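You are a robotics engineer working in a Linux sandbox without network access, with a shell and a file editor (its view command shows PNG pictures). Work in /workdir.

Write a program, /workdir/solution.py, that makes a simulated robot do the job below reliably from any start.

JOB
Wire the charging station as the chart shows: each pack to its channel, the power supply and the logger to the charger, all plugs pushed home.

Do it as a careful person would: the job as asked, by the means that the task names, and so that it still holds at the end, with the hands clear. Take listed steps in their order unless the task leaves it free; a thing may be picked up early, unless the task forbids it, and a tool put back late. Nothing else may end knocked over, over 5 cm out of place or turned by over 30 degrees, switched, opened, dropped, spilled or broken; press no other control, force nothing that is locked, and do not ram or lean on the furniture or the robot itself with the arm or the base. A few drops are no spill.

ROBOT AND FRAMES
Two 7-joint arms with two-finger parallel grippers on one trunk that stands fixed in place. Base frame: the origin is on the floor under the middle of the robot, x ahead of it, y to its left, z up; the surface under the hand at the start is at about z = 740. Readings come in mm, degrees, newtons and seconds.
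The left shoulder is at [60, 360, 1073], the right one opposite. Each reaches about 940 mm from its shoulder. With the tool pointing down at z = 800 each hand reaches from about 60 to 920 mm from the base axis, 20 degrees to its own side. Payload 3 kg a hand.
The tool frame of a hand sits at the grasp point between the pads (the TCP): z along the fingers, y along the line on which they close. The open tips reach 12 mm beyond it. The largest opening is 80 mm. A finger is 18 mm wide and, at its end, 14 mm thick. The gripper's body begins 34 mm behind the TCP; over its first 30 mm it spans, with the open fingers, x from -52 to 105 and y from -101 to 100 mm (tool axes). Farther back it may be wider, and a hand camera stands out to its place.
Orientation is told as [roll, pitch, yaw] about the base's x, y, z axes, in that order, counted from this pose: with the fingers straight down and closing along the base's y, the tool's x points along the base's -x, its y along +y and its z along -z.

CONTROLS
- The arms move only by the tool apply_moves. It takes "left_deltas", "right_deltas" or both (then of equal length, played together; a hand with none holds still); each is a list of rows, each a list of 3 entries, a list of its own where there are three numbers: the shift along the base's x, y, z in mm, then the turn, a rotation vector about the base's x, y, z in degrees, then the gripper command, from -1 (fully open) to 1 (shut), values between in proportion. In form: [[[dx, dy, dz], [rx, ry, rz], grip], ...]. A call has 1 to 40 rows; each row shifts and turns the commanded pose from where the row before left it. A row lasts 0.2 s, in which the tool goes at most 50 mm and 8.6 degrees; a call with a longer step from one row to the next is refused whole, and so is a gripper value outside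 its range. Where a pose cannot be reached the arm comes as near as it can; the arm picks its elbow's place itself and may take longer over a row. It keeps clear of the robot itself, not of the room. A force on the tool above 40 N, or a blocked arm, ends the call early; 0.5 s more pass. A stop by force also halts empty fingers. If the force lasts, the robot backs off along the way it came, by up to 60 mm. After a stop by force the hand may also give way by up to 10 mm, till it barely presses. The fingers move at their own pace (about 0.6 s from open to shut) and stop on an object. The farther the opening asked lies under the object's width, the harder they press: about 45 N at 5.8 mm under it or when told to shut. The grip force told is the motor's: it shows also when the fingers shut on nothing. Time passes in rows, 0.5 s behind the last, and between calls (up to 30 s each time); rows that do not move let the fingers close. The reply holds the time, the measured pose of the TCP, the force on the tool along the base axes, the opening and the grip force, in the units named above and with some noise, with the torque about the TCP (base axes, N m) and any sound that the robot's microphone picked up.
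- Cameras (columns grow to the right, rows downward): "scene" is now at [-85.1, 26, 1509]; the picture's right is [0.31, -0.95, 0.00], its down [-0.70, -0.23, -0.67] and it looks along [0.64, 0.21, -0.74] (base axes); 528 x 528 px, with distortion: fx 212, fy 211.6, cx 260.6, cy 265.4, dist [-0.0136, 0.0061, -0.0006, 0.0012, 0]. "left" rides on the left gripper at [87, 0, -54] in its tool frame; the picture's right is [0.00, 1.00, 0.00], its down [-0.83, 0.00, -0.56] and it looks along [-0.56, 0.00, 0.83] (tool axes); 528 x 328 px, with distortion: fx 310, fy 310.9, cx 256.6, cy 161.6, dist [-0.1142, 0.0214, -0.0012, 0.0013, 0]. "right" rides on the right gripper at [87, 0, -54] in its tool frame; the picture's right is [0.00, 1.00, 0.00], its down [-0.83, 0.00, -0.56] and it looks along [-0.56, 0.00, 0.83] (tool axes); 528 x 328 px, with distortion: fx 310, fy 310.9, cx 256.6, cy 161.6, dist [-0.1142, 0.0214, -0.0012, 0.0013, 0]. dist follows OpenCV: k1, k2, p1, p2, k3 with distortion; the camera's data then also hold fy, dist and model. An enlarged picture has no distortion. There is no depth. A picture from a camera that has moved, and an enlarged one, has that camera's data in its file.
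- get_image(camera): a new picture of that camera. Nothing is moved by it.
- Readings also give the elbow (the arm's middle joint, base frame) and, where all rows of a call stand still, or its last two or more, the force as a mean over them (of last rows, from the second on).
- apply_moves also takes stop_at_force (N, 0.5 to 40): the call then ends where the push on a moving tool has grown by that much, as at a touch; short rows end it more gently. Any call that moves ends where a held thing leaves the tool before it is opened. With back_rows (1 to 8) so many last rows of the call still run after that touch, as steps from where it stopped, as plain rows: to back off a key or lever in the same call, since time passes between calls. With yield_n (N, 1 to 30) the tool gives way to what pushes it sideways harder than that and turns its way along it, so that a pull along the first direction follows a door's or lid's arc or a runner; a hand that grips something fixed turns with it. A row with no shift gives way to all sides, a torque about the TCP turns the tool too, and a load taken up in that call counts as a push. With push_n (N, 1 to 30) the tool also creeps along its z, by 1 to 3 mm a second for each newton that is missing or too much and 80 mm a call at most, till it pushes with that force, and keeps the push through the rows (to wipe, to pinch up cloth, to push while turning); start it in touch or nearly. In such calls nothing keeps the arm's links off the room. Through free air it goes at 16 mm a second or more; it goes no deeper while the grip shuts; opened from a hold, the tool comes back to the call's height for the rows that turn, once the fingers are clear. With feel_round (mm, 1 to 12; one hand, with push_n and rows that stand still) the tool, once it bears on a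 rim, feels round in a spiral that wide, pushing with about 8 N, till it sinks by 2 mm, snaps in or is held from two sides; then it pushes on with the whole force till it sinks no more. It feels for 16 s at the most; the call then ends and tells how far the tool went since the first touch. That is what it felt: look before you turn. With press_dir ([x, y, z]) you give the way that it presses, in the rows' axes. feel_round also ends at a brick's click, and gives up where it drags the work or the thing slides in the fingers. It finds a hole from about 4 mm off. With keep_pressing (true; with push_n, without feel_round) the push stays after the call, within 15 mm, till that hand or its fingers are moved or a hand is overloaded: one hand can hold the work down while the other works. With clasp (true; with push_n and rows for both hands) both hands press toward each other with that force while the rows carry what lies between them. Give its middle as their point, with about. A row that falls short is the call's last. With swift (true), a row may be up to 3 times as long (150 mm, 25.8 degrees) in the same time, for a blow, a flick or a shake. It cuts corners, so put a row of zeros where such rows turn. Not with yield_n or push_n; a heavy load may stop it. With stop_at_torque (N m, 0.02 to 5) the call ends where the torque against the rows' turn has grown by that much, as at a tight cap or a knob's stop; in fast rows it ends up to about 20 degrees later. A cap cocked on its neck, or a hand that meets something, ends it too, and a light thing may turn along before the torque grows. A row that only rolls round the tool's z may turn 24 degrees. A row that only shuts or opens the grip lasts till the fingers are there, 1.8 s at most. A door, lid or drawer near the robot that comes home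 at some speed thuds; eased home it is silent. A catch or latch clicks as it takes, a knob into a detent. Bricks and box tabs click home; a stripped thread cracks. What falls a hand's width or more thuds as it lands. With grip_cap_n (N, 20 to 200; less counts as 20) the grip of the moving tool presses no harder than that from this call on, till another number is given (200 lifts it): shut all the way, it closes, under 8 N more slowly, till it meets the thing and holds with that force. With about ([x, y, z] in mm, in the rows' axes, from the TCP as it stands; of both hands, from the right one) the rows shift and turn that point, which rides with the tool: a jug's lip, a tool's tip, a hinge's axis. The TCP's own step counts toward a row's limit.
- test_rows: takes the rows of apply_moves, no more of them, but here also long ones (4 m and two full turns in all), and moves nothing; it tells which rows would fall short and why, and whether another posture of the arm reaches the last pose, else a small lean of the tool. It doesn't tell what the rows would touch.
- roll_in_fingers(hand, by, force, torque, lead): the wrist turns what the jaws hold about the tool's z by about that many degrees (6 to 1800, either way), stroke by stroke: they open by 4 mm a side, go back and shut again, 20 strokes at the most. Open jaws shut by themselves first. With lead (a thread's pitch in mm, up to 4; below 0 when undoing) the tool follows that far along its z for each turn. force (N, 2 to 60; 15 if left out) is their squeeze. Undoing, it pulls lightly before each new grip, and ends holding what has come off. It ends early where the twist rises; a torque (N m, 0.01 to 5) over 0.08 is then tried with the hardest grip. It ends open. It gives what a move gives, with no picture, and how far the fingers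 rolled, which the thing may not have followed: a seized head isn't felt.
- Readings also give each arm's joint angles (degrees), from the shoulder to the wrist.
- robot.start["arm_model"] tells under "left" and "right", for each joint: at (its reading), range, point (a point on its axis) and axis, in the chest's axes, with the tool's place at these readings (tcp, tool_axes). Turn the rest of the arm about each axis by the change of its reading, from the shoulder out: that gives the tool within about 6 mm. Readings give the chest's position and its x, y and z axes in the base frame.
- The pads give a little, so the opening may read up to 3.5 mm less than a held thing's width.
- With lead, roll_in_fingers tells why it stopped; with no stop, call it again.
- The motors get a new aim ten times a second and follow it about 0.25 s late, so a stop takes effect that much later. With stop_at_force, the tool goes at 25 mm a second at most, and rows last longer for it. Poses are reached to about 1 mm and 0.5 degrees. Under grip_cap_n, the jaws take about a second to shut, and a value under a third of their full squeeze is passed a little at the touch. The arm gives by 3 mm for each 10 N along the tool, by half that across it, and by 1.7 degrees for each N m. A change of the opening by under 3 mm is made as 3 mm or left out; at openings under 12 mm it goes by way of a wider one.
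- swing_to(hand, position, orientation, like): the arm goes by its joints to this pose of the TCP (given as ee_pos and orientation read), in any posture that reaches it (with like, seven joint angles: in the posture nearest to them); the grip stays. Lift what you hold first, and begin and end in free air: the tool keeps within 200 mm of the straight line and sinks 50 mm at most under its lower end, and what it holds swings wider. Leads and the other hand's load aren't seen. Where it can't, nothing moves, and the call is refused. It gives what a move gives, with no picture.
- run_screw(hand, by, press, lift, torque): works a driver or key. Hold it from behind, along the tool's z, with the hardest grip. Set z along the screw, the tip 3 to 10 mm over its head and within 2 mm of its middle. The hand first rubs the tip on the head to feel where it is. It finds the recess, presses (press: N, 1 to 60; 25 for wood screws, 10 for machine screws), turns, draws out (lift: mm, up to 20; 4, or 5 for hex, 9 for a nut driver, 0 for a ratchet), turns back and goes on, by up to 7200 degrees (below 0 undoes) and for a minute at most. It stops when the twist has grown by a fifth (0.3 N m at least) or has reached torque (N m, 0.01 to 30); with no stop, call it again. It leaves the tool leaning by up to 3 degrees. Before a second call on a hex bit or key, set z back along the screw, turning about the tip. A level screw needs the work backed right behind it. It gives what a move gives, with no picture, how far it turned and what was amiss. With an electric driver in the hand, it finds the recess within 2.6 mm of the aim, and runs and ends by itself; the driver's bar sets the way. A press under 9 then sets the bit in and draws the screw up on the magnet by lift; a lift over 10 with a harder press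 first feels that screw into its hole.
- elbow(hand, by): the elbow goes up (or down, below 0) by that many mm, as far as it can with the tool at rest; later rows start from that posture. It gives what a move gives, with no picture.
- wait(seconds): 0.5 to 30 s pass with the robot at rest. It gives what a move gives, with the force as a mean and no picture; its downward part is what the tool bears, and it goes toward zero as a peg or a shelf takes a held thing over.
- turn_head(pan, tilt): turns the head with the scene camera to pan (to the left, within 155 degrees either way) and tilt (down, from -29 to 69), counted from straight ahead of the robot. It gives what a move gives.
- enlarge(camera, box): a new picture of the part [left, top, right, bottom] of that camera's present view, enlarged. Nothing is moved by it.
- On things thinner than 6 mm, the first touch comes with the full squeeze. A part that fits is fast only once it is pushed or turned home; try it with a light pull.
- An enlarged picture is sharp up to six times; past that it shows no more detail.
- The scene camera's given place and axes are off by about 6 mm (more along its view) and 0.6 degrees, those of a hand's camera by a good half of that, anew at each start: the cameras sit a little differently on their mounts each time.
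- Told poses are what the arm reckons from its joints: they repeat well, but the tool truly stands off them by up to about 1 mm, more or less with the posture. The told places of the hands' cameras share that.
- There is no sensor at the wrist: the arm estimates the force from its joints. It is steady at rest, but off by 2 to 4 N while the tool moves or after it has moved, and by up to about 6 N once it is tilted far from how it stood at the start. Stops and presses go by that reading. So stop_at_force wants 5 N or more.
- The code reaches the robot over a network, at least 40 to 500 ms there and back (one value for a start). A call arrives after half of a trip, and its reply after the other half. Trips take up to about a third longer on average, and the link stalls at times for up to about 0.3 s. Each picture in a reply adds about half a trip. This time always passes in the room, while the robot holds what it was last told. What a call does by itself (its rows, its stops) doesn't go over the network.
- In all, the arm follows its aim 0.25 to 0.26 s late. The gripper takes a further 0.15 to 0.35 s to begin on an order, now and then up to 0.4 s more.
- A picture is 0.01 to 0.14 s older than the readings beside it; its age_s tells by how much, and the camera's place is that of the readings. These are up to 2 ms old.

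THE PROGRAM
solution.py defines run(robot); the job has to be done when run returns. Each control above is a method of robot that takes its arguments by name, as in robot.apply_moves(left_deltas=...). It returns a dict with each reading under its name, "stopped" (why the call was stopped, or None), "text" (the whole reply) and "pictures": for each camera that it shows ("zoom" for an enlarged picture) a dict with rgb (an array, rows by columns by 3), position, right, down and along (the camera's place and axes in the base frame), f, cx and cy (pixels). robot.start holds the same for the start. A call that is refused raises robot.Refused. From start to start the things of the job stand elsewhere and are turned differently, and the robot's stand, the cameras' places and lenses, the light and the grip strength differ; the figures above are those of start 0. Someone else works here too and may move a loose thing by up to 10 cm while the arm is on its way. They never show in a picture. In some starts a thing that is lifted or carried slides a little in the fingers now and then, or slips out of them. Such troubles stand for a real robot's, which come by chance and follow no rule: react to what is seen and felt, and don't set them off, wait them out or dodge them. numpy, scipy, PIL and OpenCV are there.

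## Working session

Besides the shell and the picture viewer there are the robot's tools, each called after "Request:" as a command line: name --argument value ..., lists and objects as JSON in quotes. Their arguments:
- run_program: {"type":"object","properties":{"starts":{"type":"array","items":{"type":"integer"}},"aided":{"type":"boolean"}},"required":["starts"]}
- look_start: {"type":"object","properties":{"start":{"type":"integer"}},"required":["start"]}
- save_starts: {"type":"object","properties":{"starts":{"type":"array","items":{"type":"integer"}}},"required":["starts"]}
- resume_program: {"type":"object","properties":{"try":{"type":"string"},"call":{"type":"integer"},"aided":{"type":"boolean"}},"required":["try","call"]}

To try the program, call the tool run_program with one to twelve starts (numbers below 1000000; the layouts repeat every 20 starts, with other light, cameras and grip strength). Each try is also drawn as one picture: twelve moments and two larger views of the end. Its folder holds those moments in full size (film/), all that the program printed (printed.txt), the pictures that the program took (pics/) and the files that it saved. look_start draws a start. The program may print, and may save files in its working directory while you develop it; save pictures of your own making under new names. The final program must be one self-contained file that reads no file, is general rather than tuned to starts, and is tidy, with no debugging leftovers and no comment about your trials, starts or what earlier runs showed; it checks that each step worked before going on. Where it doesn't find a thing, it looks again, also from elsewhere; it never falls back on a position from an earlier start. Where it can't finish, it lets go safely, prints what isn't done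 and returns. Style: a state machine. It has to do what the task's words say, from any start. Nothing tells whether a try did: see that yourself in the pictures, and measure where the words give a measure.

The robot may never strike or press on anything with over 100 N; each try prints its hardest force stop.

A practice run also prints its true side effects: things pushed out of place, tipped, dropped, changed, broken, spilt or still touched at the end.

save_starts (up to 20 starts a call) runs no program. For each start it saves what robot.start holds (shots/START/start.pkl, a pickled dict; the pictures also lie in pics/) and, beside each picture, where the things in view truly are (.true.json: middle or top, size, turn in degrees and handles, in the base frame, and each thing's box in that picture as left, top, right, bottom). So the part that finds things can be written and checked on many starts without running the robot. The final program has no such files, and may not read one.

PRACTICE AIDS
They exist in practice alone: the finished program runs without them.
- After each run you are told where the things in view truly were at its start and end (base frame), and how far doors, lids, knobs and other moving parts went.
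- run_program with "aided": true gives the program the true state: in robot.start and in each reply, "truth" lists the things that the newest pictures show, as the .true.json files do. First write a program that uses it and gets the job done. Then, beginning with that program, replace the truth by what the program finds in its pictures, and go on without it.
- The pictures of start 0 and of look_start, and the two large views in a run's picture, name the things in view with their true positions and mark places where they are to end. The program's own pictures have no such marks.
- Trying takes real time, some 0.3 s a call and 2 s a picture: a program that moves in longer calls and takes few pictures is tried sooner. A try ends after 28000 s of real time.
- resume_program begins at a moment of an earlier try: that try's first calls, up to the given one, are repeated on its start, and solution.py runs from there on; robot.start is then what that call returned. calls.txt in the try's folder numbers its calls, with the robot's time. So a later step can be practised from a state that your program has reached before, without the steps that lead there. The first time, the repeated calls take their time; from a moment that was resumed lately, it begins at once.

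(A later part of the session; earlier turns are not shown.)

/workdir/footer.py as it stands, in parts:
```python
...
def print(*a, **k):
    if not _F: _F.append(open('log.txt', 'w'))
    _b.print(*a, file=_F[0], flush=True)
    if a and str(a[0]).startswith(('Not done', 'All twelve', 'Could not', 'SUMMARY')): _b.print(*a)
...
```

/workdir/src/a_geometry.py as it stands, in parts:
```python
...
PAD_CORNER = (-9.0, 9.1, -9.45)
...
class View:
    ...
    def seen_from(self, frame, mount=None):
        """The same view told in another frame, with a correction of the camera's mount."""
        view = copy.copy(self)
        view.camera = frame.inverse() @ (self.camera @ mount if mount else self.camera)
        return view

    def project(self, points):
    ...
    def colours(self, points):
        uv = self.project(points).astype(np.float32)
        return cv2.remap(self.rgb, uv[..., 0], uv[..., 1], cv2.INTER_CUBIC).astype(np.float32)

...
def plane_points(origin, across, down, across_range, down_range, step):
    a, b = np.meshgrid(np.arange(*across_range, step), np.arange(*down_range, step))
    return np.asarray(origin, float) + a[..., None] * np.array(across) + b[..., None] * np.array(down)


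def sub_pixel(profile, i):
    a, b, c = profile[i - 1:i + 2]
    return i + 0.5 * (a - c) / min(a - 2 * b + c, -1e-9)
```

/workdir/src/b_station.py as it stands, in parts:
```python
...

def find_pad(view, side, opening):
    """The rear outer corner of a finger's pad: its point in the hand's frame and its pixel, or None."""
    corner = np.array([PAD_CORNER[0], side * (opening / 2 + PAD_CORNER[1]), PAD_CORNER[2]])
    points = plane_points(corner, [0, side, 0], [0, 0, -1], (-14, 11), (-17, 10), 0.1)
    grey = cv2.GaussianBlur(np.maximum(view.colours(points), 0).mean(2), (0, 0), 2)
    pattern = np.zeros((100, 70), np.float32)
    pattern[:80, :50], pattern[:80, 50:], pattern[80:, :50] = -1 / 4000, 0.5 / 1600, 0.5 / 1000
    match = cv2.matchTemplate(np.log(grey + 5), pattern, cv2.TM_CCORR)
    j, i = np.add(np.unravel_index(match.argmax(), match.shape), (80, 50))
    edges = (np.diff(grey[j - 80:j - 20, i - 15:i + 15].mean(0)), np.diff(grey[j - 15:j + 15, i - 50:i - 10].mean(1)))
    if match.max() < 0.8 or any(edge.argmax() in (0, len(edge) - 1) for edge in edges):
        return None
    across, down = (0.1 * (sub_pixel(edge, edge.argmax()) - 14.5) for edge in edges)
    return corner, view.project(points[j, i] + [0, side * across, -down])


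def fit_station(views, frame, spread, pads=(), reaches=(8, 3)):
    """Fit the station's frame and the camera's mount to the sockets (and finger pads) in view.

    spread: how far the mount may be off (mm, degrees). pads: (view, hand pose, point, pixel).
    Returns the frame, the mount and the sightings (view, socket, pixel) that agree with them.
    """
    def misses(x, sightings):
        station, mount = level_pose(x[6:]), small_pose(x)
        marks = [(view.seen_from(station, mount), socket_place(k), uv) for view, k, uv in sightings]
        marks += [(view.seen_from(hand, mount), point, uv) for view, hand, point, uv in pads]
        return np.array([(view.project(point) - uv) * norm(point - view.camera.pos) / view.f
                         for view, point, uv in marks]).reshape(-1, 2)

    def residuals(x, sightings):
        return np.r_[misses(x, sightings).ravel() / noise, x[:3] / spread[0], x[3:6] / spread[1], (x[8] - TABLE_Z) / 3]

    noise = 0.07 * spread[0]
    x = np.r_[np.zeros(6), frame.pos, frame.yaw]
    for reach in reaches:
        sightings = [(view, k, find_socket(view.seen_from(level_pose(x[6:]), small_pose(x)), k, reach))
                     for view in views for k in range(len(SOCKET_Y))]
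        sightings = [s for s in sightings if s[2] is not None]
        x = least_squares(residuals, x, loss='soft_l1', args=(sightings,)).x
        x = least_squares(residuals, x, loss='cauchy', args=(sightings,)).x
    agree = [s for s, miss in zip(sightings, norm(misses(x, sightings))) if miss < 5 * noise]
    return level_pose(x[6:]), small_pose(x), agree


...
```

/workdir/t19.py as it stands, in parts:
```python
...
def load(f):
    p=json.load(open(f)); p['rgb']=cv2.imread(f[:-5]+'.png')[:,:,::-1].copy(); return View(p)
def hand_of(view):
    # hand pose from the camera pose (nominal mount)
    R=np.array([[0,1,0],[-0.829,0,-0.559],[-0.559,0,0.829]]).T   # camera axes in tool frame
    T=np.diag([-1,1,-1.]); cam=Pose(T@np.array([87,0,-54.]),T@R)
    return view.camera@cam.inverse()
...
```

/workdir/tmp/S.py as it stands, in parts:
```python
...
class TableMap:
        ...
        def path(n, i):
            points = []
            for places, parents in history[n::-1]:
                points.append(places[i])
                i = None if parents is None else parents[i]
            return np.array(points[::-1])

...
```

```bash
cd /workdir; cat src/c_leads.py; cat x_drag.py
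```

```text
# --------------------------------------------------------------------------
# Seeing plugs and cords
# --------------------------------------------------------------------------
STRIDE = 4.0


def distance_to(mask):
    return cv2.distanceTransform((~mask).astype(np.uint8), cv2.DIST_L2, 5)


def colour_classes(rgb, on_wood, blur):
    """Share of each lead colour in each pixel, judged against the wood around it."""
    rgb = np.maximum(cv2.GaussianBlur(np.asarray(rgb, np.float32), (0, 0), 0.5), 0) + 3
    r, g, b = np.moveaxis(rgb, -1, 0)
    redness, yellowness = 1 - g / r, 1 - b / g
    wood = on_wood & (yellowness > 0.13) & (yellowness < 0.5) & (redness > 0) & (redness < 0.27) & (r > 35)
    typical = np.median(rgb[wood], 0) if wood.sum() > 50 else np.array([130.0, 110.0, 75.0])
    wood = (wood & (b / r < 1.12 * typical[2] / typical[0])).astype(np.float32)
    local = ((cv2.GaussianBlur(rgb * wood[..., None], (0, 0), blur) + 0.01 * typical)
             / (cv2.GaussianBlur(wood, (0, 0), blur) + 0.01)[..., None])
    light = r / local[..., 0]
    black = ramp(light, 0.55, 0.25)
    yellow = ramp(yellowness - 1 + typical[2] / typical[1], 0.12, 0.36) * ramp(redness, 0.55, 0.42) * ramp(light, 0.3, 0.45)
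    red = ramp(redness, 0.28, 0.55) * ramp(yellowness, 0.7, 0.5) * ramp(light, 0.15, 0.3)
    white = ramp(b / r * local[..., 0] / local[..., 2], 1.06, 1.28) * ramp(light, 0.45, 0.7)
    return {'yellow': yellow, 'red': red, 'white': white, 'black': black * (1 - red)}


def bar_surface(rear, front, width, height, squareness, spacing):
    """Middles and outward area vectors of patches that cover a rounded bar along x."""
    half = np.array([front - rear, width, height]) / 2
    middles, areas = [], []
    for axis, side in itertools.product(range(3), (-1, 1)):
        ticks = [[side] if k == axis else np.linspace(-1, 1, max(2, round(2 * half[k] / spacing)) + 1) for k in range(3)]
        p = np.stack(np.meshgrid(*ticks, indexing='ij'), -1).squeeze(axis)
        section = (abs(p[..., 1]) ** squareness + abs(p[..., 2]) ** squareness) ** (1 / squareness)
        p = half * p / ((abs(p[..., 0]) ** 20 + section ** 20) ** (1 / 20))[..., None]
        middle = (p[1:, 1:] + p[:-1, :-1] + p[1:, :-1] + p[:-1, 1:]).reshape(-1, 3) / 4
        area = np.cross(p[1:, 1:] - p[:-1, :-1], p[1:, :-1] - p[:-1, 1:]).reshape(-1, 3) / 2
        middles.append(middle + [(rear + front) / 2, 0, 0])
        areas.append(area * np.sign((area * middle).sum(1))[:, None])
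    return np.vstack(middles), np.vstack(areas)


def plug_parts(kind, spacing):
    """Surfaces of a plug as (colour, weight, middles, areas); the body comes first."""
    rear, shoulder, tip, width = PLUG_SIZE[kind]
    parts = [(kind, 1.0, (rear, shoulder, width, PLUG_HEIGHT, 2 if kind == 'black' else 14)),
             ('black', 1.0, (rear - RELIEF, rear, 7, 7, 2)),
             (CORD_COLOUR[kind], 1.5, (rear - RELIEF - 12, rear - RELIEF, 4, 4, 2))]
    if kind == 'yellow':
        parts.append((kind, 0.6, (shoulder, tip, 14, 7, 14)))
    return [(colour, weight, *bar_surface(*bar, spacing)) for colour, weight, bar in parts]


def cover(view, field, middles, areas, places, axes):
    """Sum of a field over the outline of a surface, for many poses; and the outline's area."""
    points = middles @ axes.transpose(0, 2, 1) + places[:, None]
    sight = view.camera.pos - points
    distance = norm(sight)
    facing = np.maximum((areas @ axes.transpose(0, 2, 1) * sight).sum(-1), 0) / distance
    facing *= (norm(view.camera.pos - places.mean(0)) / distance) ** 2
    return (sample(field, view.project(points)) * facing).sum(1), facing.sum(1)


def match_plug(view, fields, parts, rows):
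    """Evidence for a plug at poses given as rows of (x, y, z, yaw, pitch, roll), and the most that it could be."""
    axes = Rotation.from_euler('ZYX', rows[:, 3:], degrees=True).as_matrix()
    return sum(weight * np.array(cover(view, fields[colour], middles, areas, rows[:, :3], axes))
               for colour, weight, middles, areas in parts)


def climb(score, start, steps, rounds):
    """Maximise a function of many parameter rows at once, by ever finer patterns."""
    best, steps = np.array(start, float), np.array(steps, float)
    pattern = grid(*[(0, -1, 1) if step else [0] for step in steps])
    for _ in range(rounds):
        for _ in range(8):
            values = score(best + pattern * steps)
            if values.argmax() == 0:
                break
            best = best + pattern[values.argmax()] * steps
        steps /= 2
    return best, values.max()


class TableMap:
    """The table top as seen from one place, laid out flat and sorted into colours."""

    def __init__(self, views, x_range, y_range, step, bulky=False):
        self.camera, self.step = views[0].camera, step
        self.corner = np.array([x_range[1], y_range[1], CORD_RADIUS])
        points = plane_points(self.corner, [0, -1, 0], [-1, 0, 0], (0, np.ptp(y_range)), (0, np.ptp(x_range)), step)
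        margins = np.array([view.margin(points) for view in views])
        self.rgb = np.choose(margins.argmax(0)[..., None], [view.colours(points) for view in views])
        x, y = points[..., 0], points[..., 1]
        seen = margins.max(0) > 1
        station = (x > -7.5) & (abs(y) < 345)
        table = seen & ~station & (x > TABLE_FRONT) & (y < TABLE_LEFT)
        self.classes = colour_classes(self.rgb, table, 10 / step)
        foreign = np.where(table, sum(self.classes.values()) + (self.rgb[..., 1] > self.rgb[..., 0] + 15) > 0.3, ~station)
        foreign |= distance_to(foreign) * step < 1.5
        self.bulky = table & (distance_to((distance_to(~foreign) * step > 21) & ~station | bulky) * step < 28) & foreign
        table &= ~self.bulky
        seen &= ~(self.bulky & (y < 0) & (x > TABLE_FRONT + 30))
        for colour, where in (('yellow', seen & (x < 2)), ('red', seen & (x < 2)), ('white', table), ('black', table)):
            self.classes[colour] = self.classes[colour] * where
        self.bare = table * np.clip(1 - sum(self.classes.values()), 0, 1)
        self.station = station

    def project(self, points):
        sight = np.asarray(points, float) - self.camera.pos
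        flat = self.camera.pos[:2] + sight[..., :2] * ((CORD_RADIUS - self.camera.pos[2]) / sight[..., 2])[..., None]
        return (self.corner[:2] - flat)[..., ::-1] / self.step

    def place(self, uv, z):
        """The point at height z that shows at a pixel."""
        flat = self.corner[:2] - np.asarray(uv, float)[..., ::-1] * self.step
        share = (self.camera.pos[2] - np.asarray(z, float)) / (self.camera.pos[2] - CORD_RADIUS)
        xy = self.camera.pos[:2] + (flat - self.camera.pos[:2]) * share[..., None]
        return np.concatenate([xy, np.broadcast_to(z, xy.shape[:-1])[..., None]], -1)

    def outline(self, points, grow=0.0):
        mask = np.zeros(self.bare.shape, np.uint8)
        cv2.fillConvexPoly(mask, cv2.convexHull(np.round(self.project(points)).astype(np.int32)), 1)
        size = 2 * int(grow / self.step) + 1
        return cv2.dilate(mask, np.ones((size, size), np.uint8)) > 0

    def fields(self, kind, spacing, taken=None):
        """Evidence for and against each part of a plug of this kind, pixel by pixel."""
        fields = {}
        for colour in {kind, 'black', CORD_COLOUR[kind]}:
            others = sum(share for name, share in self.classes.items() if name != colour)
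            field = self.classes[colour] - self.bare - 0.25 * others
            if taken is not None:
                field = np.where(taken, -0.5, field)
            fields[colour] = cv2.GaussianBlur(field.astype(np.float32), (0, 0), 0.45 * spacing / self.step)
        return fields

    def fit_plug(self, kind, fields, spacing, starts):
        """Best pose of a plug lying flat, from rows of (x, y, heading); with the share that shows."""
        parts = plug_parts(kind, spacing)

        def match(rows):
            return match_plug(self, fields, parts, np.insert(rows, [2, 3, 3], [PLUG_HEIGHT / 2, 0, 0], 1))

        values = match(starts)[0]
        first = starts[values.argmax()]
        other = abs(wrap(starts[:, 2] - first[2])) > 50
        seeds = [first] + ([starts[other][values[other].argmax()]] if other.any() else [])
        best, _ = max((climb(lambda rows: match(rows)[0], seed, (2, 2, 8), 4) for seed in seeds), key=lambda result: result[1])
        return level_pose([best[0], best[1], PLUG_HEIGHT / 2, wrap(best[2])]), np.divide(*match(best[None]))[0]

    def find_plugs(self, kind, known):
        """All loose plugs of a kind as (pose, quality), the clearest first.

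        Where a plug is known to have lain, a part of it showing is enough.
        """
        taken = np.zeros(self.bare.shape, bool)
        found = []
        for _ in range(14):
            blobs = cv2.GaussianBlur((self.classes[kind] * ~taken).astype(np.float32), (0, 0), 6 / self.step)
            if blobs.max() < 0.42:
                break
            x, y, _ = self.place(np.unravel_index(blobs.argmax(), blobs.shape)[::-1], PLUG_HEIGHT / 2)
            starts = np.array([(*((x, y, 0) + turn(heading) @ (along, across, 0))[:2], heading)
                               for heading, along, across in grid(range(0, 360, 20), (-2, 4, 10), (-3, 0, 3))])
            pose, quality = self.fit_plug(kind, self.fields(kind, 3.0, taken), 3.0, starts)
            if quality > 0.3:
                found.append((pose, quality))
                taken |= self.outline(pose(plug_corners(kind)))
            else:
                taken |= self.outline(grid((x - 4, x + 4), (y - 4, y + 4), [PLUG_HEIGHT / 2]))
        for old in known:
            if all(norm(pose.pos - old.pos) > 13 for pose, _ in found):
                starts = [*old.pos[:2], old.yaw] + grid(*[range(-9, 10, 3)] * 2, (-15, 0, 15))
                pose, quality = self.fit_plug(kind, self.fields(kind, 3.0), 3.0, starts)
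                if quality > 0.15 and all(norm(other.pos - pose.pos) > 13 for other, _ in found):
                    found.append((pose, quality))
        return sorted(found, key=lambda plug: -plug[1])

    def centre_on_cord(self, kind, pose):
        """The sideways shift that brings a hand's pose over the nearest cord of this kind, or None."""
        across = np.arange(-7, 7.1, 0.5)
        flat = Pose([*pose.pos[:2], CORD_RADIUS + 0.5], turn(pose.yaw))
        share = sample(self.classes[CORD_COLOUR[kind]], self.project(flat(grid(range(-4, 5), across, [0]))))
        profile = ndimage.gaussian_filter1d(share.reshape(9, -1).mean(0), 3)
        best = np.argmax(profile - 0.04 * abs(across))
        return across[best] * flat.axes[:, 1] if profile[best] > 0.35 else None

    def follow_cord(self, kind, poses):
        """Follow the cord from the first of these plugs.

        Returns the best pixel path of a cord's length, and (cost, pixel path) of a cord to each other plug.
        """
        own = cv2.GaussianBlur(self.classes[CORD_COLOUR[kind]].astype(np.float32), (0, 0), 1.0 / self.step)
        toll = (1 - ramp(own, 0.1, 0.85)) * (0.45 + 1.3 * (self.bare + self.station))
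        tails = np.array([pose([[PLUG_SIZE[kind][0] - RELIEF - back, 0, 0] for back in (2, 8)]) for pose in poses])
        droop = tails[:, 0, 2] - PLUG_HEIGHT / 2
        tails = self.project(tails)
        outward = np.arctan2(*(tails[:, 1] - tails[:, 0]).T[::-1])
        bends = np.radians([-32, -20, -12, -6, -2.5, 0, 2.5, 6, 12, 20, 32])
        starts = grid((-2, 0, 2), (-2, 0, 2), (-0.25, 0, 0.25))
        uv, angle, cost = tails[0, 0] + starts[:, :2] / self.step, outward[0] + starts[:, 2], 0.1 * norm(starts)
        history, best = [(uv, None)], [(np.inf, 0, 0)] * len(poses)
        for n in range(1, int((CORD_LENGTH + droop[0] + droop.max() + 50) / STRIDE)):
            parent = np.repeat(np.arange(len(cost)), len(bends))
            bend = np.tile(bends, len(cost))
            angle = angle[parent] + bend
            uv = uv[parent] + STRIDE / self.step * np.c_[np.cos(angle), np.sin(angle)]
            cost = cost[parent] + 0.45 + sample(toll - 0.45, uv) + 9 * bend ** 2
            order = np.argsort(cost)
            cells = np.round(np.c_[uv[order] * self.step / 2.5, angle[order] / 0.2]).astype(np.int64)
            keep = order[np.sort(np.unique(cells @ [1 << 40, 1 << 20, 1], return_index=True)[1])[:600]]
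            uv, angle, cost = uv[keep], angle[keep], cost[keep]
            history.append((uv, parent[keep]))
            for k in range(1, len(poses)):
                excess = (n + 1) * STRIDE - CORD_LENGTH - droop[0] - droop[k]
                total = (cost + (excess / (18 + 0.25 * (droop[0] + droop[k]))) ** 2
                         + 0.35 * self.step * norm(uv - tails[k, 0]) + 3 * (1 + np.cos(angle - outward[k])))
                best[k] = min(best[k], (total.min(), n, total.argmin()))

        def path(n, i):
            points = []
            for places, parents in history[n::-1]:
                points.append(places[i])
                i = None if parents is None else parents[i]
            return np.array(points[::-1])

        return path(int(CORD_LENGTH / STRIDE), 0), [(total, path(n, i)) for total, n, i in best[1:]]


def plug_corners(kind):
    rear, shoulder, tip, width = PLUG_SIZE[kind]
    return np.vstack([grid((rear, shoulder), (-width / 2, width / 2), (-PLUG_HEIGHT / 2, PLUG_HEIGHT / 2)),
                      grid([tip], (1.5 - width / 2, width / 2 - 1.5), (-3, 3))])


def locate_plug(maps, kind, old, sight):
    """The pose of a plug in close views, or None. It may be propped up, hang by its cord or lie on its side.

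    old: where it would be if it lay flat, as seen along sight. The last view is the one from the hand's way down.
    """
    parts, corners = plug_parts(kind, 2.5), plug_corners(kind)
    fields = [near.fields(kind, 2.5) for near in maps]

    def match(rows):
        return sum(match_plug(near, field, parts, rows) for near, field in zip(maps, fields))

    def score(rows):
        lowest = rows[:, 2] + (Rotation.from_euler('ZYX', rows[:, 3:], degrees=True).as_matrix()[:, 2] @ corners.T).min(1)
        return match(rows)[0] - 12 * np.minimum(lowest, 0) ** 2 - 0.4 * abs(rows[:, 4]) - 0.15 * abs(rows[:, 5])

    starts = np.array([[*(old([along, across, 0]) + rise * sight / sight[2]), old.yaw + yaw, pitch, roll]
                       for along, across, rise, yaw, pitch, roll in grid(
                           (-5, 0, 5), (-4, 0, 4), (0, 4, 9, 15, 22, 30), (-24, -12, 0, 12, 24), (-15, 0, 20, 40),
                           [0] if kind == 'black' else (0, 90))])
    best, _ = climb(score, starts[score(starts).argmax()], (2, 2, 2, 6, 8, 0 if kind == 'black' else 16), 3)
    if best[2] < PLUG_HEIGHT / 2 + 3.5 and abs(best[4]) < 9 and abs(best[5]) < 30:
        pose, quality = maps[-1].fit_plug(kind, fields[-1], 2.5, best[None, [0, 1, 3]])
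    else:
        pose, quality = Pose(best[:3], turn(best[3], best[4])), np.divide(*match(best[None]))[0]
    astray = norm(np.cross(pose.pos - old.pos, sight / norm(sight)))
    return pose if quality > 0.3 and astray < 9 and abs(wrap(pose.yaw - old.yaw)) < 35 else None


def gauge_plug(view, kind, expected):
    """Pose in the hand's frame of the plug between the fingers, and how clearly its outline shows."""
    rgb = np.maximum(cv2.GaussianBlur(view.rgb.astype(np.float32), (0, 0), 1.0), 0) + 3
    r, g, b = np.moveaxis(rgb, -1, 0)
    if kind == 'yellow':
        share = ramp(1 - b / g, 0.27, 0.42) * ramp(g / r, 0.45, 0.58) * ramp(g / r, 1.15, 1.0)
        share *= ramp(g / np.percentile(g[share >= min(share.max(), 0.9)], 70), 0.35, 0.6)
    elif kind == 'white':
        share = ramp(b / r, 0.66, 0.82) * ramp(g / np.percentile(g, 80), 0.3, 0.5)
    else:
        share = ramp(np.log(r / np.percentile(r, 85)), -0.7, -1.5)
    scale = view.f[0] / norm(view.camera.pos - expected.pos)
    best = np.array([*expected.pos, expected.pitch])
    prior = best.copy()
    for blur, steps in ((1.3, (1.5, 0.5, 1, 4)), (0.5, (0.6, 0.3, 0.4, 1.5))):
        parts = plug_parts(kind, 1.5 * blur)[:2]
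        field = -2.5 * blur * scale ** 2 * ndimage.gaussian_laplace(share, blur * scale)

        def edge_length(rows):
            axes = np.array([turn(0, pitch) for pitch in rows[:, 3]])
            return sum(cover(view, field, middles, areas, rows[:, :3], axes)[0] * (1 if colour == kind else -1)
                       for colour, _, middles, areas in parts)

        def score(rows):
            return edge_length(rows) - (((rows - prior) / (4, 1, 4, 10)) ** 2).sum(1)

        if blur > 1:
            starts = prior + grid(range(-6, 7, 3), [0], range(-8, 9, 2), range(-24, 25, 6))
            best = starts[score(starts).argmax()]
        best, _ = climb(score, best, steps, 3)
    return Pose(best[:3], turn(0, best[3])), edge_length(best[None])[0]



def _EXTRA(job):
    state = State.FIND_STATION
    while state is not State.CHOOSE: state = getattr(job, state.name.lower())()
    _draw_choice(job)
    tests = [(0, (-50, 0), 0, 'pos'), (3, (-40, 30), 0, 'push'), (5, (-50, 0), 10, 'pos'), (8, (-50, -15), 0, 'pos'), (10, (-50, 0), 0, 'pos'), (7, (-10, -45), 0, 'pos'), (11, (-50, 10), 0, 'push')]
    for n, shift, opening, mode in tests:
        plug = job.plugs[n]
        p = plug.pose([-6, 0, 0])
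        pose = with_tips_at(Pose(p, turn(0, -15)), 12)
        pose = pose.shifted([p[0] - pose([-9, 0, -12])[0] - 3, 0, 0])
        arm = max(job.arms, key=lambda a: a.reach(pose))
        arm.opening = opening
        arm.move(pose.shifted([0, 0, 50]))
        arm.grip(opening)
        arm.feel(pose.shifted([0, 0, 5]), force=8)
        arm.feel(pose.shifted([0, 0, -8]), force=6, step=1)
        if mode == 'pos':
            low = arm.pose.shifted([0, 0, -2.0])
            arm.play(arm.rows([low], 2))
            arm.play([r for r in arm.rows([arm.pose.shifted([*shift, 0])], 2.5)], stop_at_force=12)
        else:
            arm.play(arm.rows([arm.pose.shifted([*shift, 0])], 2.5), push_n=7, press_dir=[0, 0, -1])
        old = plug.pose
        plug.handled = plug.mate.handled = True
        arm.move(arm.above(60))
        job.survey()
        print('DRAG', n, plug.kind, mode, opening, shift, 'moved', plug.pose.pos - old.pos, old.yaw, plug.pose.yaw)
        _draw_choice(job)
```

```bash
cd /workdir; python3 t19.py; grep -h "fit_station\|frames" runs/020_start86/log.txt | head; for s in 74 75 76 77 78 79 80 81 82 83 87; do grep -h "fit_station" runs/020_start$s/log.txt | cut -c1-150; done
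```

```text
[456.4  353.66 815.09] -0.4509961542289442 -0.4494850189063167
012 -1 [ 39.87 200.76] [1.68 4.2 ]
012 1 [482.39 201.23] [14.37  4.67]
[456.36 353.23 816.  ] -0.4462795210297375 0.13633988599227084
015 -1 [162.68 200.66] [14.52  4.09]
015 1 [400.27 200.6 ] [42.23  4.04]
[ 454.27 -106.34  815.6 ] -0.34266199687298377 -0.19118026584992337
034 -1 [ 30.8  214.62] [-7.38 18.06]
034 1 [493.07 214.83] [25.05 18.27]
[ 453.37 -106.49  816.51] -0.9047196584195799 -0.20190502272550145
038 -1 [147.94 214.87] [-0.22 18.31]
038 1 [375.2  214.64] [17.16 18.08]
    fit_station from [660. 111. 740.] to [653.9 121.5 740.4] -0.41 mount [-0.   1.1  1.4] [-1.7 -6.1  3.2] pads 0 sightings [0, 1, 2, 3, 4, 5, 6, 4, 5, 6, 7, 8, 9, 10, 11]
    fit_station from [645.7 131.3 740. ] to [641.9 128.7 743.3] -0.04 mount [-2.3 -0.9  2.6] [-0.3  1.5  0.4] pads 4 sightings [0, 1, 2, 3, 4, 0, 1, 2, 2, 3, 4, 5, 6, 5, 6, 7, 8, 9, 9, 10, 11]
   frames [(array([641.9, 128.7, 743.3]), np.float64(-0.04), array([-2.3, -0.9,  2.6])), (array([653.9, 121.5, 740.4]), np.float64(-0.41), None)]
    fit_station from [654.7 128.3 740. ] to [649.2 125.6 739.7] 0.12 mount [-2.3 -2.3  6.3] [ 6.1 -1.8 -1.8] pads 4 sightings [7, 8, 9, 10, 11, 9, 10, 11, 5, 6, 7, 8, 9, 2, 3, 4, 5, 6]
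   frames [(array([641.9, 128.7, 743.3]), np.float64(-0.04), array([-2.3, -0.9,  2.6])), (array([649.2, 125.6, 739.7]), np.float64(0.12), array([-2.3, -2.3,  6.3]))]
    fit_station from [652. 232. 740.] to [671.9 228.7 739.2] 0.01 mount [-0.  -2.1 -2.7] [ 4.1  4.  -2.8] pads 0 sightings [0, 1, 2, 3, 4, 5, 3, 4, 5,
    fit_station from [643.4 224.9 740. ] to [649.7 224.8 739.3] -0.02 mount [ 2.6  2.1 -8.3] [ 2.  -0.8 -0.1] pads 4 sightings [0, 1, 2, 3, 4, 0, 1, 2
    fit_station from [638.9 224.2 740. ] to [649.9 224.9 739.9] 0.04 mount [ 0.2  3.9 -3.6] [-0.3  1.5 -0.2] pads 4 sightings [7, 8, 9, 10, 11, 9, 10,
    fit_station from [601. 212. 740.] to [601.3 212.2 739.9] -0.80 mount [-0.  -0.2 -0.2] [ 0.3  0.4 -0.3] pads 0 sightings [0, 1, 2, 3, 4, 5, 3, 4, 5
    fit_station from [594.5 218.9 740. ] to [599.2 224.4 739.3] -0.22 mount [3.6 1.1 1.3] [-0.8  1.  -0.6] pads 5 sightings [0, 1, 2, 3, 0, 1, 2, 2, 3
    fit_station from [602.8 228.7 740. ] to [599.8 224.8 739.9] 0.02 mount [-4.5 -0.7 13.7] [0.  1.4 1.1] pads 4 sightings [8, 9, 10, 11, 9, 10, 11, 5
    fit_station from [772. 125. 740.] to [751.  130.6 740.6] 0.00 mount [-0.   1.5  2.1] [-5.3 -2.1  1.5] pads 0 sightings [0, 1, 2, 3, 4, 5, 4, 5, 6,
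    fit_station from [744.3 124.6 740. ] to [749.4 125.2 739.1] -0.05 mount [-1.4  1.  -0.9] [-1.5  0.2 -4.1] pads 4 sightings [0, 1, 2, 3, 4, 0, 1, 2
    fit_station from [745.  121.6 740. ] to [750.6 126.3 740.7] -0.19 mount [ 2.  -0.1  2.3] [-0.9  1.   0.4] pads 4 sightings [7, 8, 9, 10, 11, 9, 10
    fit_station from [744. 184. 740.] to [755.9 176.6 739.7] 0.24 mount [-0.  -0.8 -1.1] [ 1.4  5.6 -2.3] pads 0 sightings [0, 1, 2, 3, 4, 5, 6, 4, 5,
    fit_station from [743.1 171.4 740. ] to [748.8 173.7 739.2] -0.13 mount [0.2 2.7 1.5] [-5.7 -0.5 -2. ] pads 4 sightings [0, 1, 2, 3, 4, 0, 1, 2, 2
    fit_station from [746.9 170.6 740. ] to [751.2 174.4 740.4] -0.18 mount [ 3.9 -1.   0.2] [ 1.1 -7.2  3.8] pads 4 sightings [7, 8, 9, 10, 11, 9, 10
    fit_station from [682. 125. 740.] to [690.8 127.8 739.7] 0.17 mount [-0.  -0.9 -0.8] [ 2.1 -1.3  1.5] pads 0 sightings [0, 1, 2, 3, 4, 5, 6, 4, 5,
    fit_station from [696.8 118.8 740. ] to [700.  125.3 739.3] -0.02 mount [ 3.6  2.2 -1.6] [-1.4  3.7 -1.2] pads 4 sightings [0, 1, 2, 3, 4, 0, 1, 2
    fit_station from [698.3 124.1 740. ] to [700.  124.2 739.1] 0.03 mount [-3.3 -1.7 -0.6] [3.1 2.6 0.6] pads 4 sightings [7, 8, 9, 10, 11, 9, 10, 11
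    fit_station from [671. 114. 740.] to [678.7 129.9 739.7] 0.19 mount [ 0.  -0.8 -0.9] [ 4.  -7.4  3.4] pads 0 sightings [0, 1, 2, 3, 4, 5, 4, 5, 6,
    fit_station from [702.7 123.9 740. ] to [700.  124.6 740. ] -0.01 mount [0.2 2.  0.3] [-0.8  1.3  1.5] pads 4 sightings [0, 1, 2, 3, 4, 0, 1, 2, 2
    fit_station from [695.2 124.7 740. ] to [699.7 125.1 739.4] 0.03 mount [-2.9 -2.7 -0.1] [-1.9  4.5  0.1] pads 4 sightings [6, 7, 8, 9, 10, 11, 9, 
    fit_station from [767. 184. 740.] to [751.  183.3 740.5] 0.89 mount [-0.   1.5  1.5] [-4.3 -0.6  0.6] pads 0 sightings [0, 1, 2, 3, 4, 5, 3, 4, 5,
    fit_station from [747.2 174.3 740. ] to [749.5 175.  739.5] 0.01 mount [-0.9  0.8 -1.6] [ 4.3  2.2 -0.4] pads 4 sightings [0, 1, 2, 3, 4, 0, 1, 2,
    fit_station from [745.  173.5 740. ] to [750.1 174.6 738.8] -0.04 mount [-0.5 -1.5 -2. ] [ 6.2 -0.2  1.8] pads 4 sightings [7, 8, 9, 10, 11, 9, 10
    fit_station from [797. 162. 740.] to [803.1 162.8 739.9] -0.35 mount [ 0.  -0.4 -0.3] [ 0.8 -0.3  0.4] pads 0 sightings [0, 1, 2, 3, 4, 5, 4, 5, 6
    fit_station from [806.1 177.1 740. ] to [799.7 174.6 739.8] -0.03 mount [-1.  -2.9 -1.6] [-0.1  1.8  0.3] pads 4 sightings [0, 1, 2, 3, 4, 0, 1, 2
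    fit_station from [795.6 171.8 740. ] to [800.1 175.1 739.8] 0.06 mount [0.7 1.4 2.7] [ 3.5  0.  -2.1] pads 4 sightings [7, 8, 9, 10, 11, 9, 10, 11
    fit_station from [710. 119. 740.] to [703.5 126.5 740.4] 0.04 mount [-0.   1.3  1.1] [-2.2 -3.1  4.1] pads 0 sightings [0, 1, 2, 3, 4, 5, 6, 4, 5,
    fit_station from [706.5 126.5 740. ] to [699.9 125.6 740.1] 0.08 mount [-0.1 -1.7 -1.4] [-4.8 -1.4 -3.7] pads 4 sightings [0, 1, 2, 3, 4, 0, 1, 2,
    fit_station from [696.7 122.  740. ] to [699.6 124.8 740. ] 0.05 mount [ 0.7 -1.3  2.9] [1.  0.5 2.9] pads 4 sightings [7, 8, 9, 10, 11, 9, 10, 11
    fit_station from [764. 128. 740.] to [743.8 128.6 740.5] 0.31 mount [0.  1.2 1.7] [-5.4  0.6 -0.4] pads 0 sightings [0, 1, 2, 3, 4, 5, 6, 4, 5, 6,
    fit_station from [747.5 121.9 740. ] to [749.3 125.2 739.4] 0.04 mount [ 3.2 -1.3 -0.2] [-2.1 -1.7  2.1] pads 4 sightings [0, 1, 2, 3, 4, 0, 1, 2,
    fit_station from [739.3 119.6 740. ] to [750.3 124.6 740.8] 0.06 mount [2.3 2.9 4.4] [-2.1  7.2 -0.8] pads 4 sightings [6, 7, 8, 9, 10, 11, 9, 10,
    fit_station from [705. 128. 740.] to [712.1 131.  739.8] 0.36 mount [ 0.  -0.5 -0.8] [ 1.4 -0.3  0.2] pads 0 sightings [0, 1, 2, 3, 4, 5, 6, 5, 6,
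    fit_station from [696.3 122.  740. ] to [700.1 125.5 739.3] 0.03 mount [ 0.7  1.6 -0.7] [-0.5  1.7 -0.9] pads 4 sightings [0, 1, 2, 3, 4, 0, 1, 2,
    fit_station from [697.1 125.8 740. ] to [700.1 125.6 740.3] 0.22 mount [  0.3  -2.5 -14. ] [-10.7   1.2   3. ] pads 4 sightings [7, 8, 9, 10, 11, 
```

View /workdir/tmp/m.png

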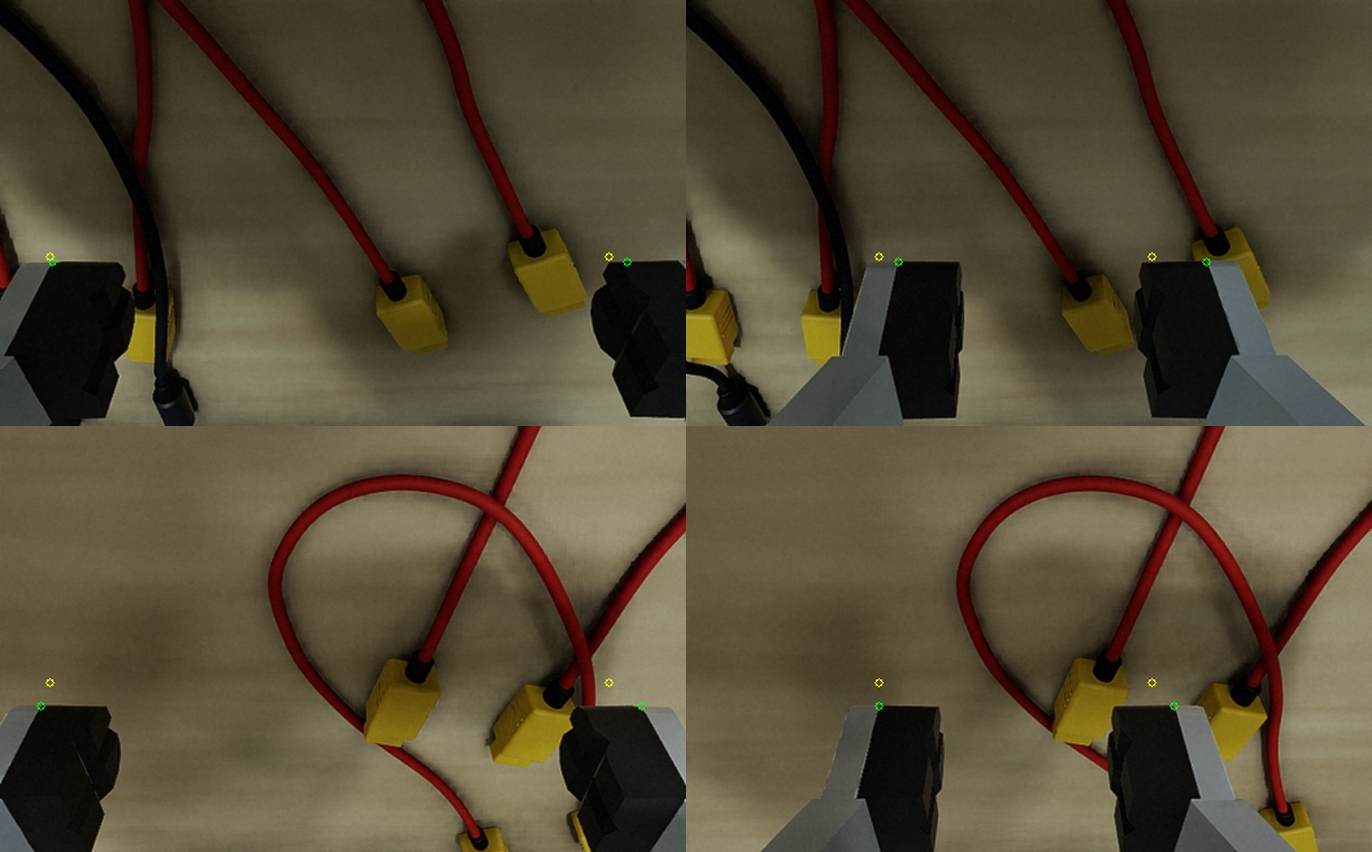

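```bash
cd /workdir; python3 - <<'E'
import re
s=open('src/b_station.py').read()
old=s[s.index('def find_pad'):s.index('def fit_station')]
new='''def find_pad(view, side, opening):
    """The rear outer corner of a finger's pad: its point in the hand's frame and its pixel, or None."""
    corner = np.array([PAD_CORNER[0], side * (opening / 2 + PAD_CORNER[1]), PAD_CORNER[2]])
    points = plane_points(corner, [0, side, 0], [0, 0, -1], (-20, 17), (-23, 19), 0.1)
    grey = cv2.GaussianBlur(np.maximum(view.colours(points), 0).mean(2), (0, 0), 2)
    patterns = np.zeros((2, 100, 70), np.float32)
    patterns[:, :80, :50], patterns[0, :80, 50:], patterns[1, 80:, :50] = -1 / 4000, 1 / 1600, 1 / 1000
    match = np.min([cv2.matchTemplate(np.log(grey + 5), pattern, cv2.TM_CCORR) for pattern in patterns], 0)
    j, i = np.add(np.unravel_index(match.argmax(), match.shape), (80, 50))
    edges = (np.diff(grey[j - 80:j - 20, i - 15:i + 15].mean(0)), np.diff(grey[j - 15:j + 15, i - 50:i - 10].mean(1)))
    if match.max() < 0.5 or any(edge.argmax() in (0, len(edge) - 1) for edge in edges):
        return None
    across, down = (0.1 * (sub_pixel(edge, edge.argmax()) - 14.5) for edge in edges)
    return corner, view.project(points[j, i] + [0, side * across, -down])


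def agreeing_pads(pads):
    """Four sightings of different pad corners whose pixels lie on one line, spaced as the corners are; or None."""
    for chosen in itertools.combinations(pads, 4):
        y, uv = np.array([point[1] for _, _, point, _ in chosen]), np.array([uv for *_, uv in chosen])
        slope, offset = np.polyfit(y, uv, 1)
        if np.diff(np.sort(y)).min() > 5 and abs(uv - offset - np.outer(y, slope)).max() < 1.5:
            return chosen
    return None


'''
open('src/b_station.py','w').write(s.replace(old,new))
E
cat > t22.py <<'E'
exec(open('t19.py').read().split("if __name__")[0])
import os
rows=[]
for d in sorted(glob.glob('runs/0*_start*')):
    if not os.path.exists(d+'/log.txt'): continue
    W={}
    for l in open(d+'/log.txt'):
        m=re.match(r'\s+c(\d+) t\S+ ([lr]) n\d+ .* w ([\d.]+) F',l)
        if m: W[int(m[1])]=(m[2],float(m[3]))
    P={'l':[],'r':[]}; N={'l':0,'r':0}
    for f in sorted(glob.glob(d+'/pics/*_zoom.json')):
        n=int(os.path.basename(f).split('_')[0])
        p=json.load(open(f))
        if not(420<p['f']<490) or n-1 not in W or p['position'][2]>900: continue
        v=load(f); h=hand_of(v); a,o=W[n-1]; N[a]+=1
        for side in (-1,1):
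            r=find_pad(v.seen_from(h),side,o)
            if r: P[a].append((v,h,*r))
    for a in 'lr':
        if N[a]:
            c=P[a]
            if len(c)>=3:
                y=np.array([p[2][1] for p in c]); uv=np.array([p[3] for p in c]); s,o=np.polyfit(y,uv,1); res=abs(uv-o-np.outer(y,s)).max()
            else: res=-1; s=o=0
            print(d,a,'pics',N[a],'corners',len(c),'res %.2f'%res,'OK' if agreeing_pads(c) else 'NONE',s,o)
E
python3 t22.py > tmp/t22.txt; wc -l tmp/t22.txt; grep -c OK tmp/t22.txt; grep NONE tmp/t22.txt; awk '{print $8}' tmp/t22.txt | sort -n | awk '{a[NR]=$1} END{print a[int(NR*.5)],a[int(NR*.75)],a[int(NR*.9)],a[int(NR*.95)]}'; head -5 tmp/t22.txt
```

```text
80 tmp/t22.txt
0
runs/010_start20 l pics 1 corners 2 res -1.00 NONE 0 0
runs/010_start20 r pics 2 corners 1 res -1.00 NONE 0 0
runs/010_start21 l pics 1 corners 0 res -1.00 NONE 0 0
runs/010_start34 l pics 2 corners 1 res -1.00 NONE 0 0
runs/011_start20 r pics 2 corners 2 res -1.00 NONE 0 0
runs/011_start21 l pics 1 corners 1 res -1.00 NONE 0 0
runs/011_start25 l pics 2 corners 1 res -1.00 NONE 0 0
runs/011_start27 l pics 2 corners 1 res -1.00 NONE 0 0
runs/012_start40 r pics 1 corners 2 res -1.00 NONE 0 0
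runs/012_start42 r pics 1 corners 2 res -1.00 NONE 0 0
runs/012_start45 r pics 2 corners 4 res 25.00 NONE [ 4.73 -0.15] [252.04 178.04]
runs/012_start50 r pics 1 corners 0 res -1.00 NONE 0 0
runs/013_start40 l pics 1 corners 0 res -1.00 NONE 0 0
runs/013_start41 l pics 1 corners 2 res -1.00 NONE 0 0
runs/013_start42 r pics 1 corners 2 res -1.00 NONE 0 0
runs/013_start43 l pics 2 corners 2 res -1.00 NONE 0 0
runs/013_start44 l pics 1 corners 0 res -1.00 NONE 0 0
runs/013_start44 r pics 2 corners 0 res -1.00 NONE 0 0
runs/013_start46 l pics 1 corners 1 res -1.00 NONE 0 0
runs/013_start46 r pics 2 corners 0 res -1.00 NONE 0 0
runs/013_start47 r pics 1 corners 2 res -1.00 NONE 0 0
runs/013_start50 l pics 2 corners 4 res 34.65 NONE [4.47 0.01] [244.06 196.25]
runs/013_start50 r pics 1 corners 0 res -1.00 NONE 0 0
runs/014_start40 r pics 2 corners 2 res -1.00 NONE 0 0
runs/014_start41 l pics 1 corners 2 res -1.00 NONE 0 0
runs/014_start44 l pics 1 corners 2 res -1.00 NONE 0 0
runs/014_start44 r pics 2 corners 1 res -1.00 NONE 0 0
runs/014_start48 l pics 1 corners 2 res -1.00 NONE 0 0
runs/014_start49 l pics 3 corners 2 res -1.00 NONE 0 0
runs/014_start51 l pics 1 corners 2 res -1.00 NONE 0 0
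runs/014_start51 r pics 2 corners 2 res -1.00 NONE 0 0
runs/014_start52 r pics 2 corners 2 res -1.00 NONE 0 0
runs/014_start53 l pics 3 corners 3 res 32.43 NONE [ 4.93 -1.21] [244.21 179.03]
runs/014_start53 r pics 1 corners 2 res -1.00 NONE 0 0
runs/016_start54 l pics 1 corners 2 res -1.00 NONE 0 0
runs/016_start55 r pics 1 corners 0 res -1.00 NONE 0 0
runs/016_start56 l pics 1 corners 0 res -1.00 NONE 0 0
runs/016_start56 r pics 2 corners 1 res -1.00 NONE 0 0
runs/016_start57 l pics 2 corners 3 res 60.14 NONE [ 4.22 -0.83] [248.63 192.88]
runs/016_start57 r pics 1 corners 1 res -1.00 NONE 0 0
runs/016_start58 l pics 1 corners 1 res -1.00 NONE 0 0
runs/016_start58 r pics 2 corners 3 res 18.89 NONE [ 4.41 -0.5 ] [268.89 189.9 ]
runs/016_start59 l pics 4 corners 5 res 58.58 NONE [ 3.52 -0.16] [247.33 185.89]
runs/016_start59 r pics 1 corners 0 res -1.00 NONE 0 0
runs/016_start60 l pics 1 corners 2 res -1.00 NONE 0 0
runs/016_start60 r pics 4 corners 2 res -1.00 NONE 0 0
runs/016_start69 l pics 2 corners 2 res -1.00 NONE 0 0
runs/017_start62 l pics 1 corners 2 res -1.00 NONE 0 0
runs/017_start62 r pics 1 corners 1 res -1.00 NONE 0 0
runs/017_start65 l pics 2 corners 2 res -1.00 NONE 0 0
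runs/017_start65 r pics 2 corners 3 res 18.45 NONE [ 4.6  -0.07] [250.76 189.84]
runs/017_start66 l pics 1 corners 2 res -1.00 NONE 0 0
runs/017_start66 r pics 1 corners 1 res -1.00 NONE 0 0
runs/017_start67 l pics 1 corners 0 res -1.00 NONE 0 0
runs/017_start67 r pics 1 corners 2 res -1.00 NONE 0 0
runs/017_start70 l pics 1 corners 1 res -1.00 NONE 0 0
runs/017_start70 r pics 1 corners 1 res -1.00 NONE 0 0
runs/017_start71 l pics 1 corners 1 res -1.00 NONE 0 0
runs/017_start73 l pics 1 corners 0 res -1.00 NONE 0 0
runs/017_start73 r pics 1 corners 2 res -1.00 NONE 0 0
runs/020_start74 r pics 1 corners 2 res -1.00 NONE 0 0
runs/020_start75 l pics 1 corners 2 res -1.00 NONE 0 0
runs/020_start76 l pics 1 corners 2 res -1.00 NONE 0 0
runs/020_start77 l pics 2 corners 0 res -1.00 NONE 0 0
runs/020_start77 r pics 2 corners 2 res -1.00 NONE 0 0
runs/020_start78 l pics 1 corners 2 res -1.00 NONE 0 0
runs/020_start78 r pics 1 corners 1 res -1.00 NONE 0 0
runs/020_start79 l pics 2 corners 3 res 15.48 NONE [5.06 0.59] [265.29 198.61]
runs/020_start80 l pics 1 corners 2 res -1.00 NONE 0 0
runs/020_start80 r pics 1 corners 0 res -1.00 NONE 0 0
runs/020_start81 r pics 2 corners 3 res 8.48 NONE [4.5 0.1] [254.48 193.79]
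runs/020_start82 l pics 1 corners 2 res -1.00 NONE 0 0
runs/020_start82 r pics 1 corners 2 res -1.00 NONE 0 0
runs/020_start83 l pics 1 corners 2 res -1.00 NONE 0 0
runs/020_start83 r pics 1 corners 0 res -1.00 NONE 0 0
runs/020_start86 l pics 2 corners 3 res 20.78 NONE [3.04 0.32] [250.51 171.56]
runs/020_start87 l pics 2 corners 1 res -1.00 NONE 0 0
runs/020_start87 r pics 2 corners 4 res 31.02 NONE [ 3.79 -0.03] [271.04 164.49]
runs/021_start80 l pics 1 corners 2 res -1.00 NONE 0 0
runs/021_start80 r pics 1 corners 0 res -1.00 NONE 0 0
-1.00 -1.00 18.45 31.02
runs/010_start20 l pics 1 corners 2 res -1.00 NONE 0 0
runs/010_start20 r pics 2 corners 1 res -1.00 NONE 0 0
runs/010_start21 l pics 1 corners 0 res -1.00 NONE 0 0
runs/010_start34 l pics 2 corners 1 res -1.00 NONE 0 0
runs/011_start20 r pics 2 corners 2 res -1.00 NONE 0 0
```

```bash
cd /workdir; head -30 runs/020_start86/calls.txt | cut -c1-150; ls runs/020_start86/pics | head -50 | tr '\n' ' '; head -30 runs/020_start86/log.txt | cut -c1-140; cat runs/020_start86/pics/012_zoom.json
```

```text
1 2.1 s apply_moves
2 5.2 s apply_moves
3 5.6 s get_image
4 6.5 s enlarge
5 7.0 s enlarge
6 7.8 s enlarge
7 8.5 s enlarge
8 11.2 s apply_moves
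9 12.5 s apply_moves
10 12.9 s enlarge
11 14.9 s apply_moves
12 16.1 s apply_moves
13 16.5 s enlarge
14 18.6 s apply_moves
15 18.9 s get_image
16 20.7 s apply_moves
17 21.1 s get_image
18 23.1 s apply_moves
19 23.5 s get_image
20 25.7 s apply_moves
21 26.1 s get_image
22 28.3 s apply_moves
23 28.6 s get_image
24 32.4 s apply_moves
25 37.0 s apply_moves
26 39.9 s apply_moves
27 41.1 s apply_moves
28 41.5 s enlarge
29 43.6 s apply_moves
30 44.8 s apply_moves
000_left.json 000_left.png 000_right.json 000_right.png 000_scene.json 000_scene.png 004_scene.json 004_scene.png 005_zoom.json 005_zoom.png 006_zoom.json 006_zoom.png 007_zoom.json 007_zoom.png 008_zoom.json 008_zoom.png 012_zoom.json 012_zoom.png 015_zoom.json 015_zoom.png 018_left.json 018_left.png 020_left.json 020_left.png 023_left.json 023_left.png 025_left.json 025_left.png 028_left.json 028_left.png 034_zoom.json 034_zoom.png 038_zoom.json 038_zoom.png 040_right.json 040_right.png 043_right.json 043_right.png 045_right.json 045_right.png 048_right.json 048_right.png 052_zoom.json 052_zoom.png 053_zoom.json 053_zoom.png 056_left.json 056_left.png 058_left.json 058_left.png FIND_STATION @c0
   c1 t2.1 l n7 [ 459.3  570.1 1030.4] y0 p-0.0 w 79.9 F [0.7, -0.1, 1.5] J -15 -14 -13 140 -4 54 -25   
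   c2 t5.2 r n11 [ 440.2 -420.5 1030.7] y0 p-0.0 w 79.9 F [-0.8, -0.6, 1.8] J 11 -28 -20 151 -11 55 -0   
    fit_station from [660. 111. 740.] to [653.9 121.5 740.4] -0.41 mount [-0.   1.1  1.4] [-1.7 -6.1  3.2] pads 0 sightings [0, 1, 2, 3, 4, 
READ_CHART @c5
The chart gives channels 1 to 4 to: purple, orange, blue, green
CALIBRATE @c7
   c8 t11.2 l n8 [-199.7  230.4   74.6] y0 p-0.1 w 79.9 F [-1.5, 1.9, 0.4] J -1 9 2 156 -0 14 1   
   c9 t12.5 l n2 [-199.8  230.5   74.5] y0 p-0.2 w 79.9 F [-1.4, 1.9, 0.4] J -1 9 2 156 -0 14 1   
   c11 t14.9 l n2 [-199.7  230.1   75.1] y0 p0.4 w 29.7 F [-2.2, 0.3, -0.1] J -0 9 1 156 -2 16 2   
   c12 t16.1 l n2 [-199.7  230.    75.1] y0 p0.4 w 29.7 F [-2.2, 0.3, -0.1] J -0 9 1 156 -2 16 2   
   c14 t18.6 l n5 [-69.4 195.1  99.7] y0 p-15.0 w 79.9 F [-2.9, 2.4, 1.4] J 5 18 -1 141 -5 6 9   
   c16 t20.7 l n3 [-42.4 249.7  82.1] y-0 p-15.0 w 79.9 F [-0.9, 4.1, 1.6] J -6 23 2 137 -4 5 -0   
   c18 t23.1 l n5 [-41.9  89.5  82.9] y-0 p-15.0 w 79.9 F [-2.7, 2.6, 2.5] J 22 24 -7 134 -6 7 20   
   c20 t25.7 l n5 [-42.2 -69.4  81.6] y-0 p-15.0 w 79.9 F [-1.3, 1.9, 0.2] J 40 31 -11 121 -6 15 37   
   c22 t28.3 l n5 [ -41.8 -230.6   82.3] y0 p-15.2 w 79.9 F [-1.9, 3.2, -0.1] J 51 43 -11 98 -6 29 48   
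    fit_station from [645.7 131.3 740. ] to [641.9 128.7 743.3] -0.04 mount [-2.3 -0.9  2.6] [-0.3  1.5  0.4] pads 4 sightings [0, 1, 2, 3, 
   c24 t32.4 l n11 [ -39.5 -227.5  199.4] y-0 p-0.2 w 79.9 F [0.8, 0.5, 0.2] J 42 36 -3 86 2 58 39   
   c25 t37.0 l n18 [-182.3  441.5  286.3] y0 p0.1 w 79.9 F [-0.2, 1.8, 0.7] J 9 -16 -36 140 -12 54 -19   
   frames [(array([641.9, 128.7, 743.3]), np.float64(-0.04), array([-2.3, -0.9,  2.6])), (array([653.9, 121.5, 740.4]), np.float64(-0.41), N
CALIBRATE @c25
   c26 t39.9 r n10 [-199.5 -230.1   74.3] y0 p0.2 w 79.9 F [-1.5, -0.5, 1.4] J 32 16 1 143 -1 21 34   
   c27 t41.1 r n2 [-199.4 -230.    74.5] y0 p0.1 w 79.9 F [-1.6, 0.0, 0.7] J 32 16 1 143 -0 20 33   
   c29 t43.6 r n2 [-200.2 -230.3   75.6] y-0 p0.1 w 29.7 F [-2.3, -0.2, 0.6] J 32 16 1 143 -0 21 34   
   c30 t44.8 r n2 [-200.3 -230.3   75.6] y-0 p0.1 w 29.7 F [-2.3, -0.1, 0.5] J 32 16 1 143 -0 21 34   
   c32 t47.8 r n5 [ -69.6 -194.7  100. ] y0 p-15.3 w 79.9 F [-2.1, -2.7, 1.1] J 40 26 -11 126 -11 15 41   
   c34 t49.8 r n3 [ -42.4 -249.9   81.7] y0 p-14.9 w 79.9 F [-1.1, -0.5, 2.0] J 33 29 -9 125 -9 13 34   
   c36 t52.4 r n5 [-41.3 -90.   82.1] y0 p-14.8 w 79.9 F [-2.8, -0.2, 1.1] J 45 39 -9 105 -9 25 46   
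   c38 t55.0 r n5 [-42.8  69.7  82.1] y-0 p-15.2 w 79.9 F [-1.1, -1.4, 2.3] J 52 57 -8 72 -7 42 54   
    fit_station from [654.7 128.3 740. ] to [649.2 125.6 739.7] 0.12 mount [-2.3 -2.3  6.3] [ 6.1 -1.8 -1.8] pads 4 sightings [7, 8, 9, 10, 
{"position": [369.0, 354.5, 868.4], "right": [0.0079, 1.0, -0.0028], "down": [0.8247, -0.0049, 0.5656], "along": [0.5655, -0.0068, -0.8247], "f": 421.4, "cx": 253.1, "cy": 68.7, "age_s": 0.016}
```

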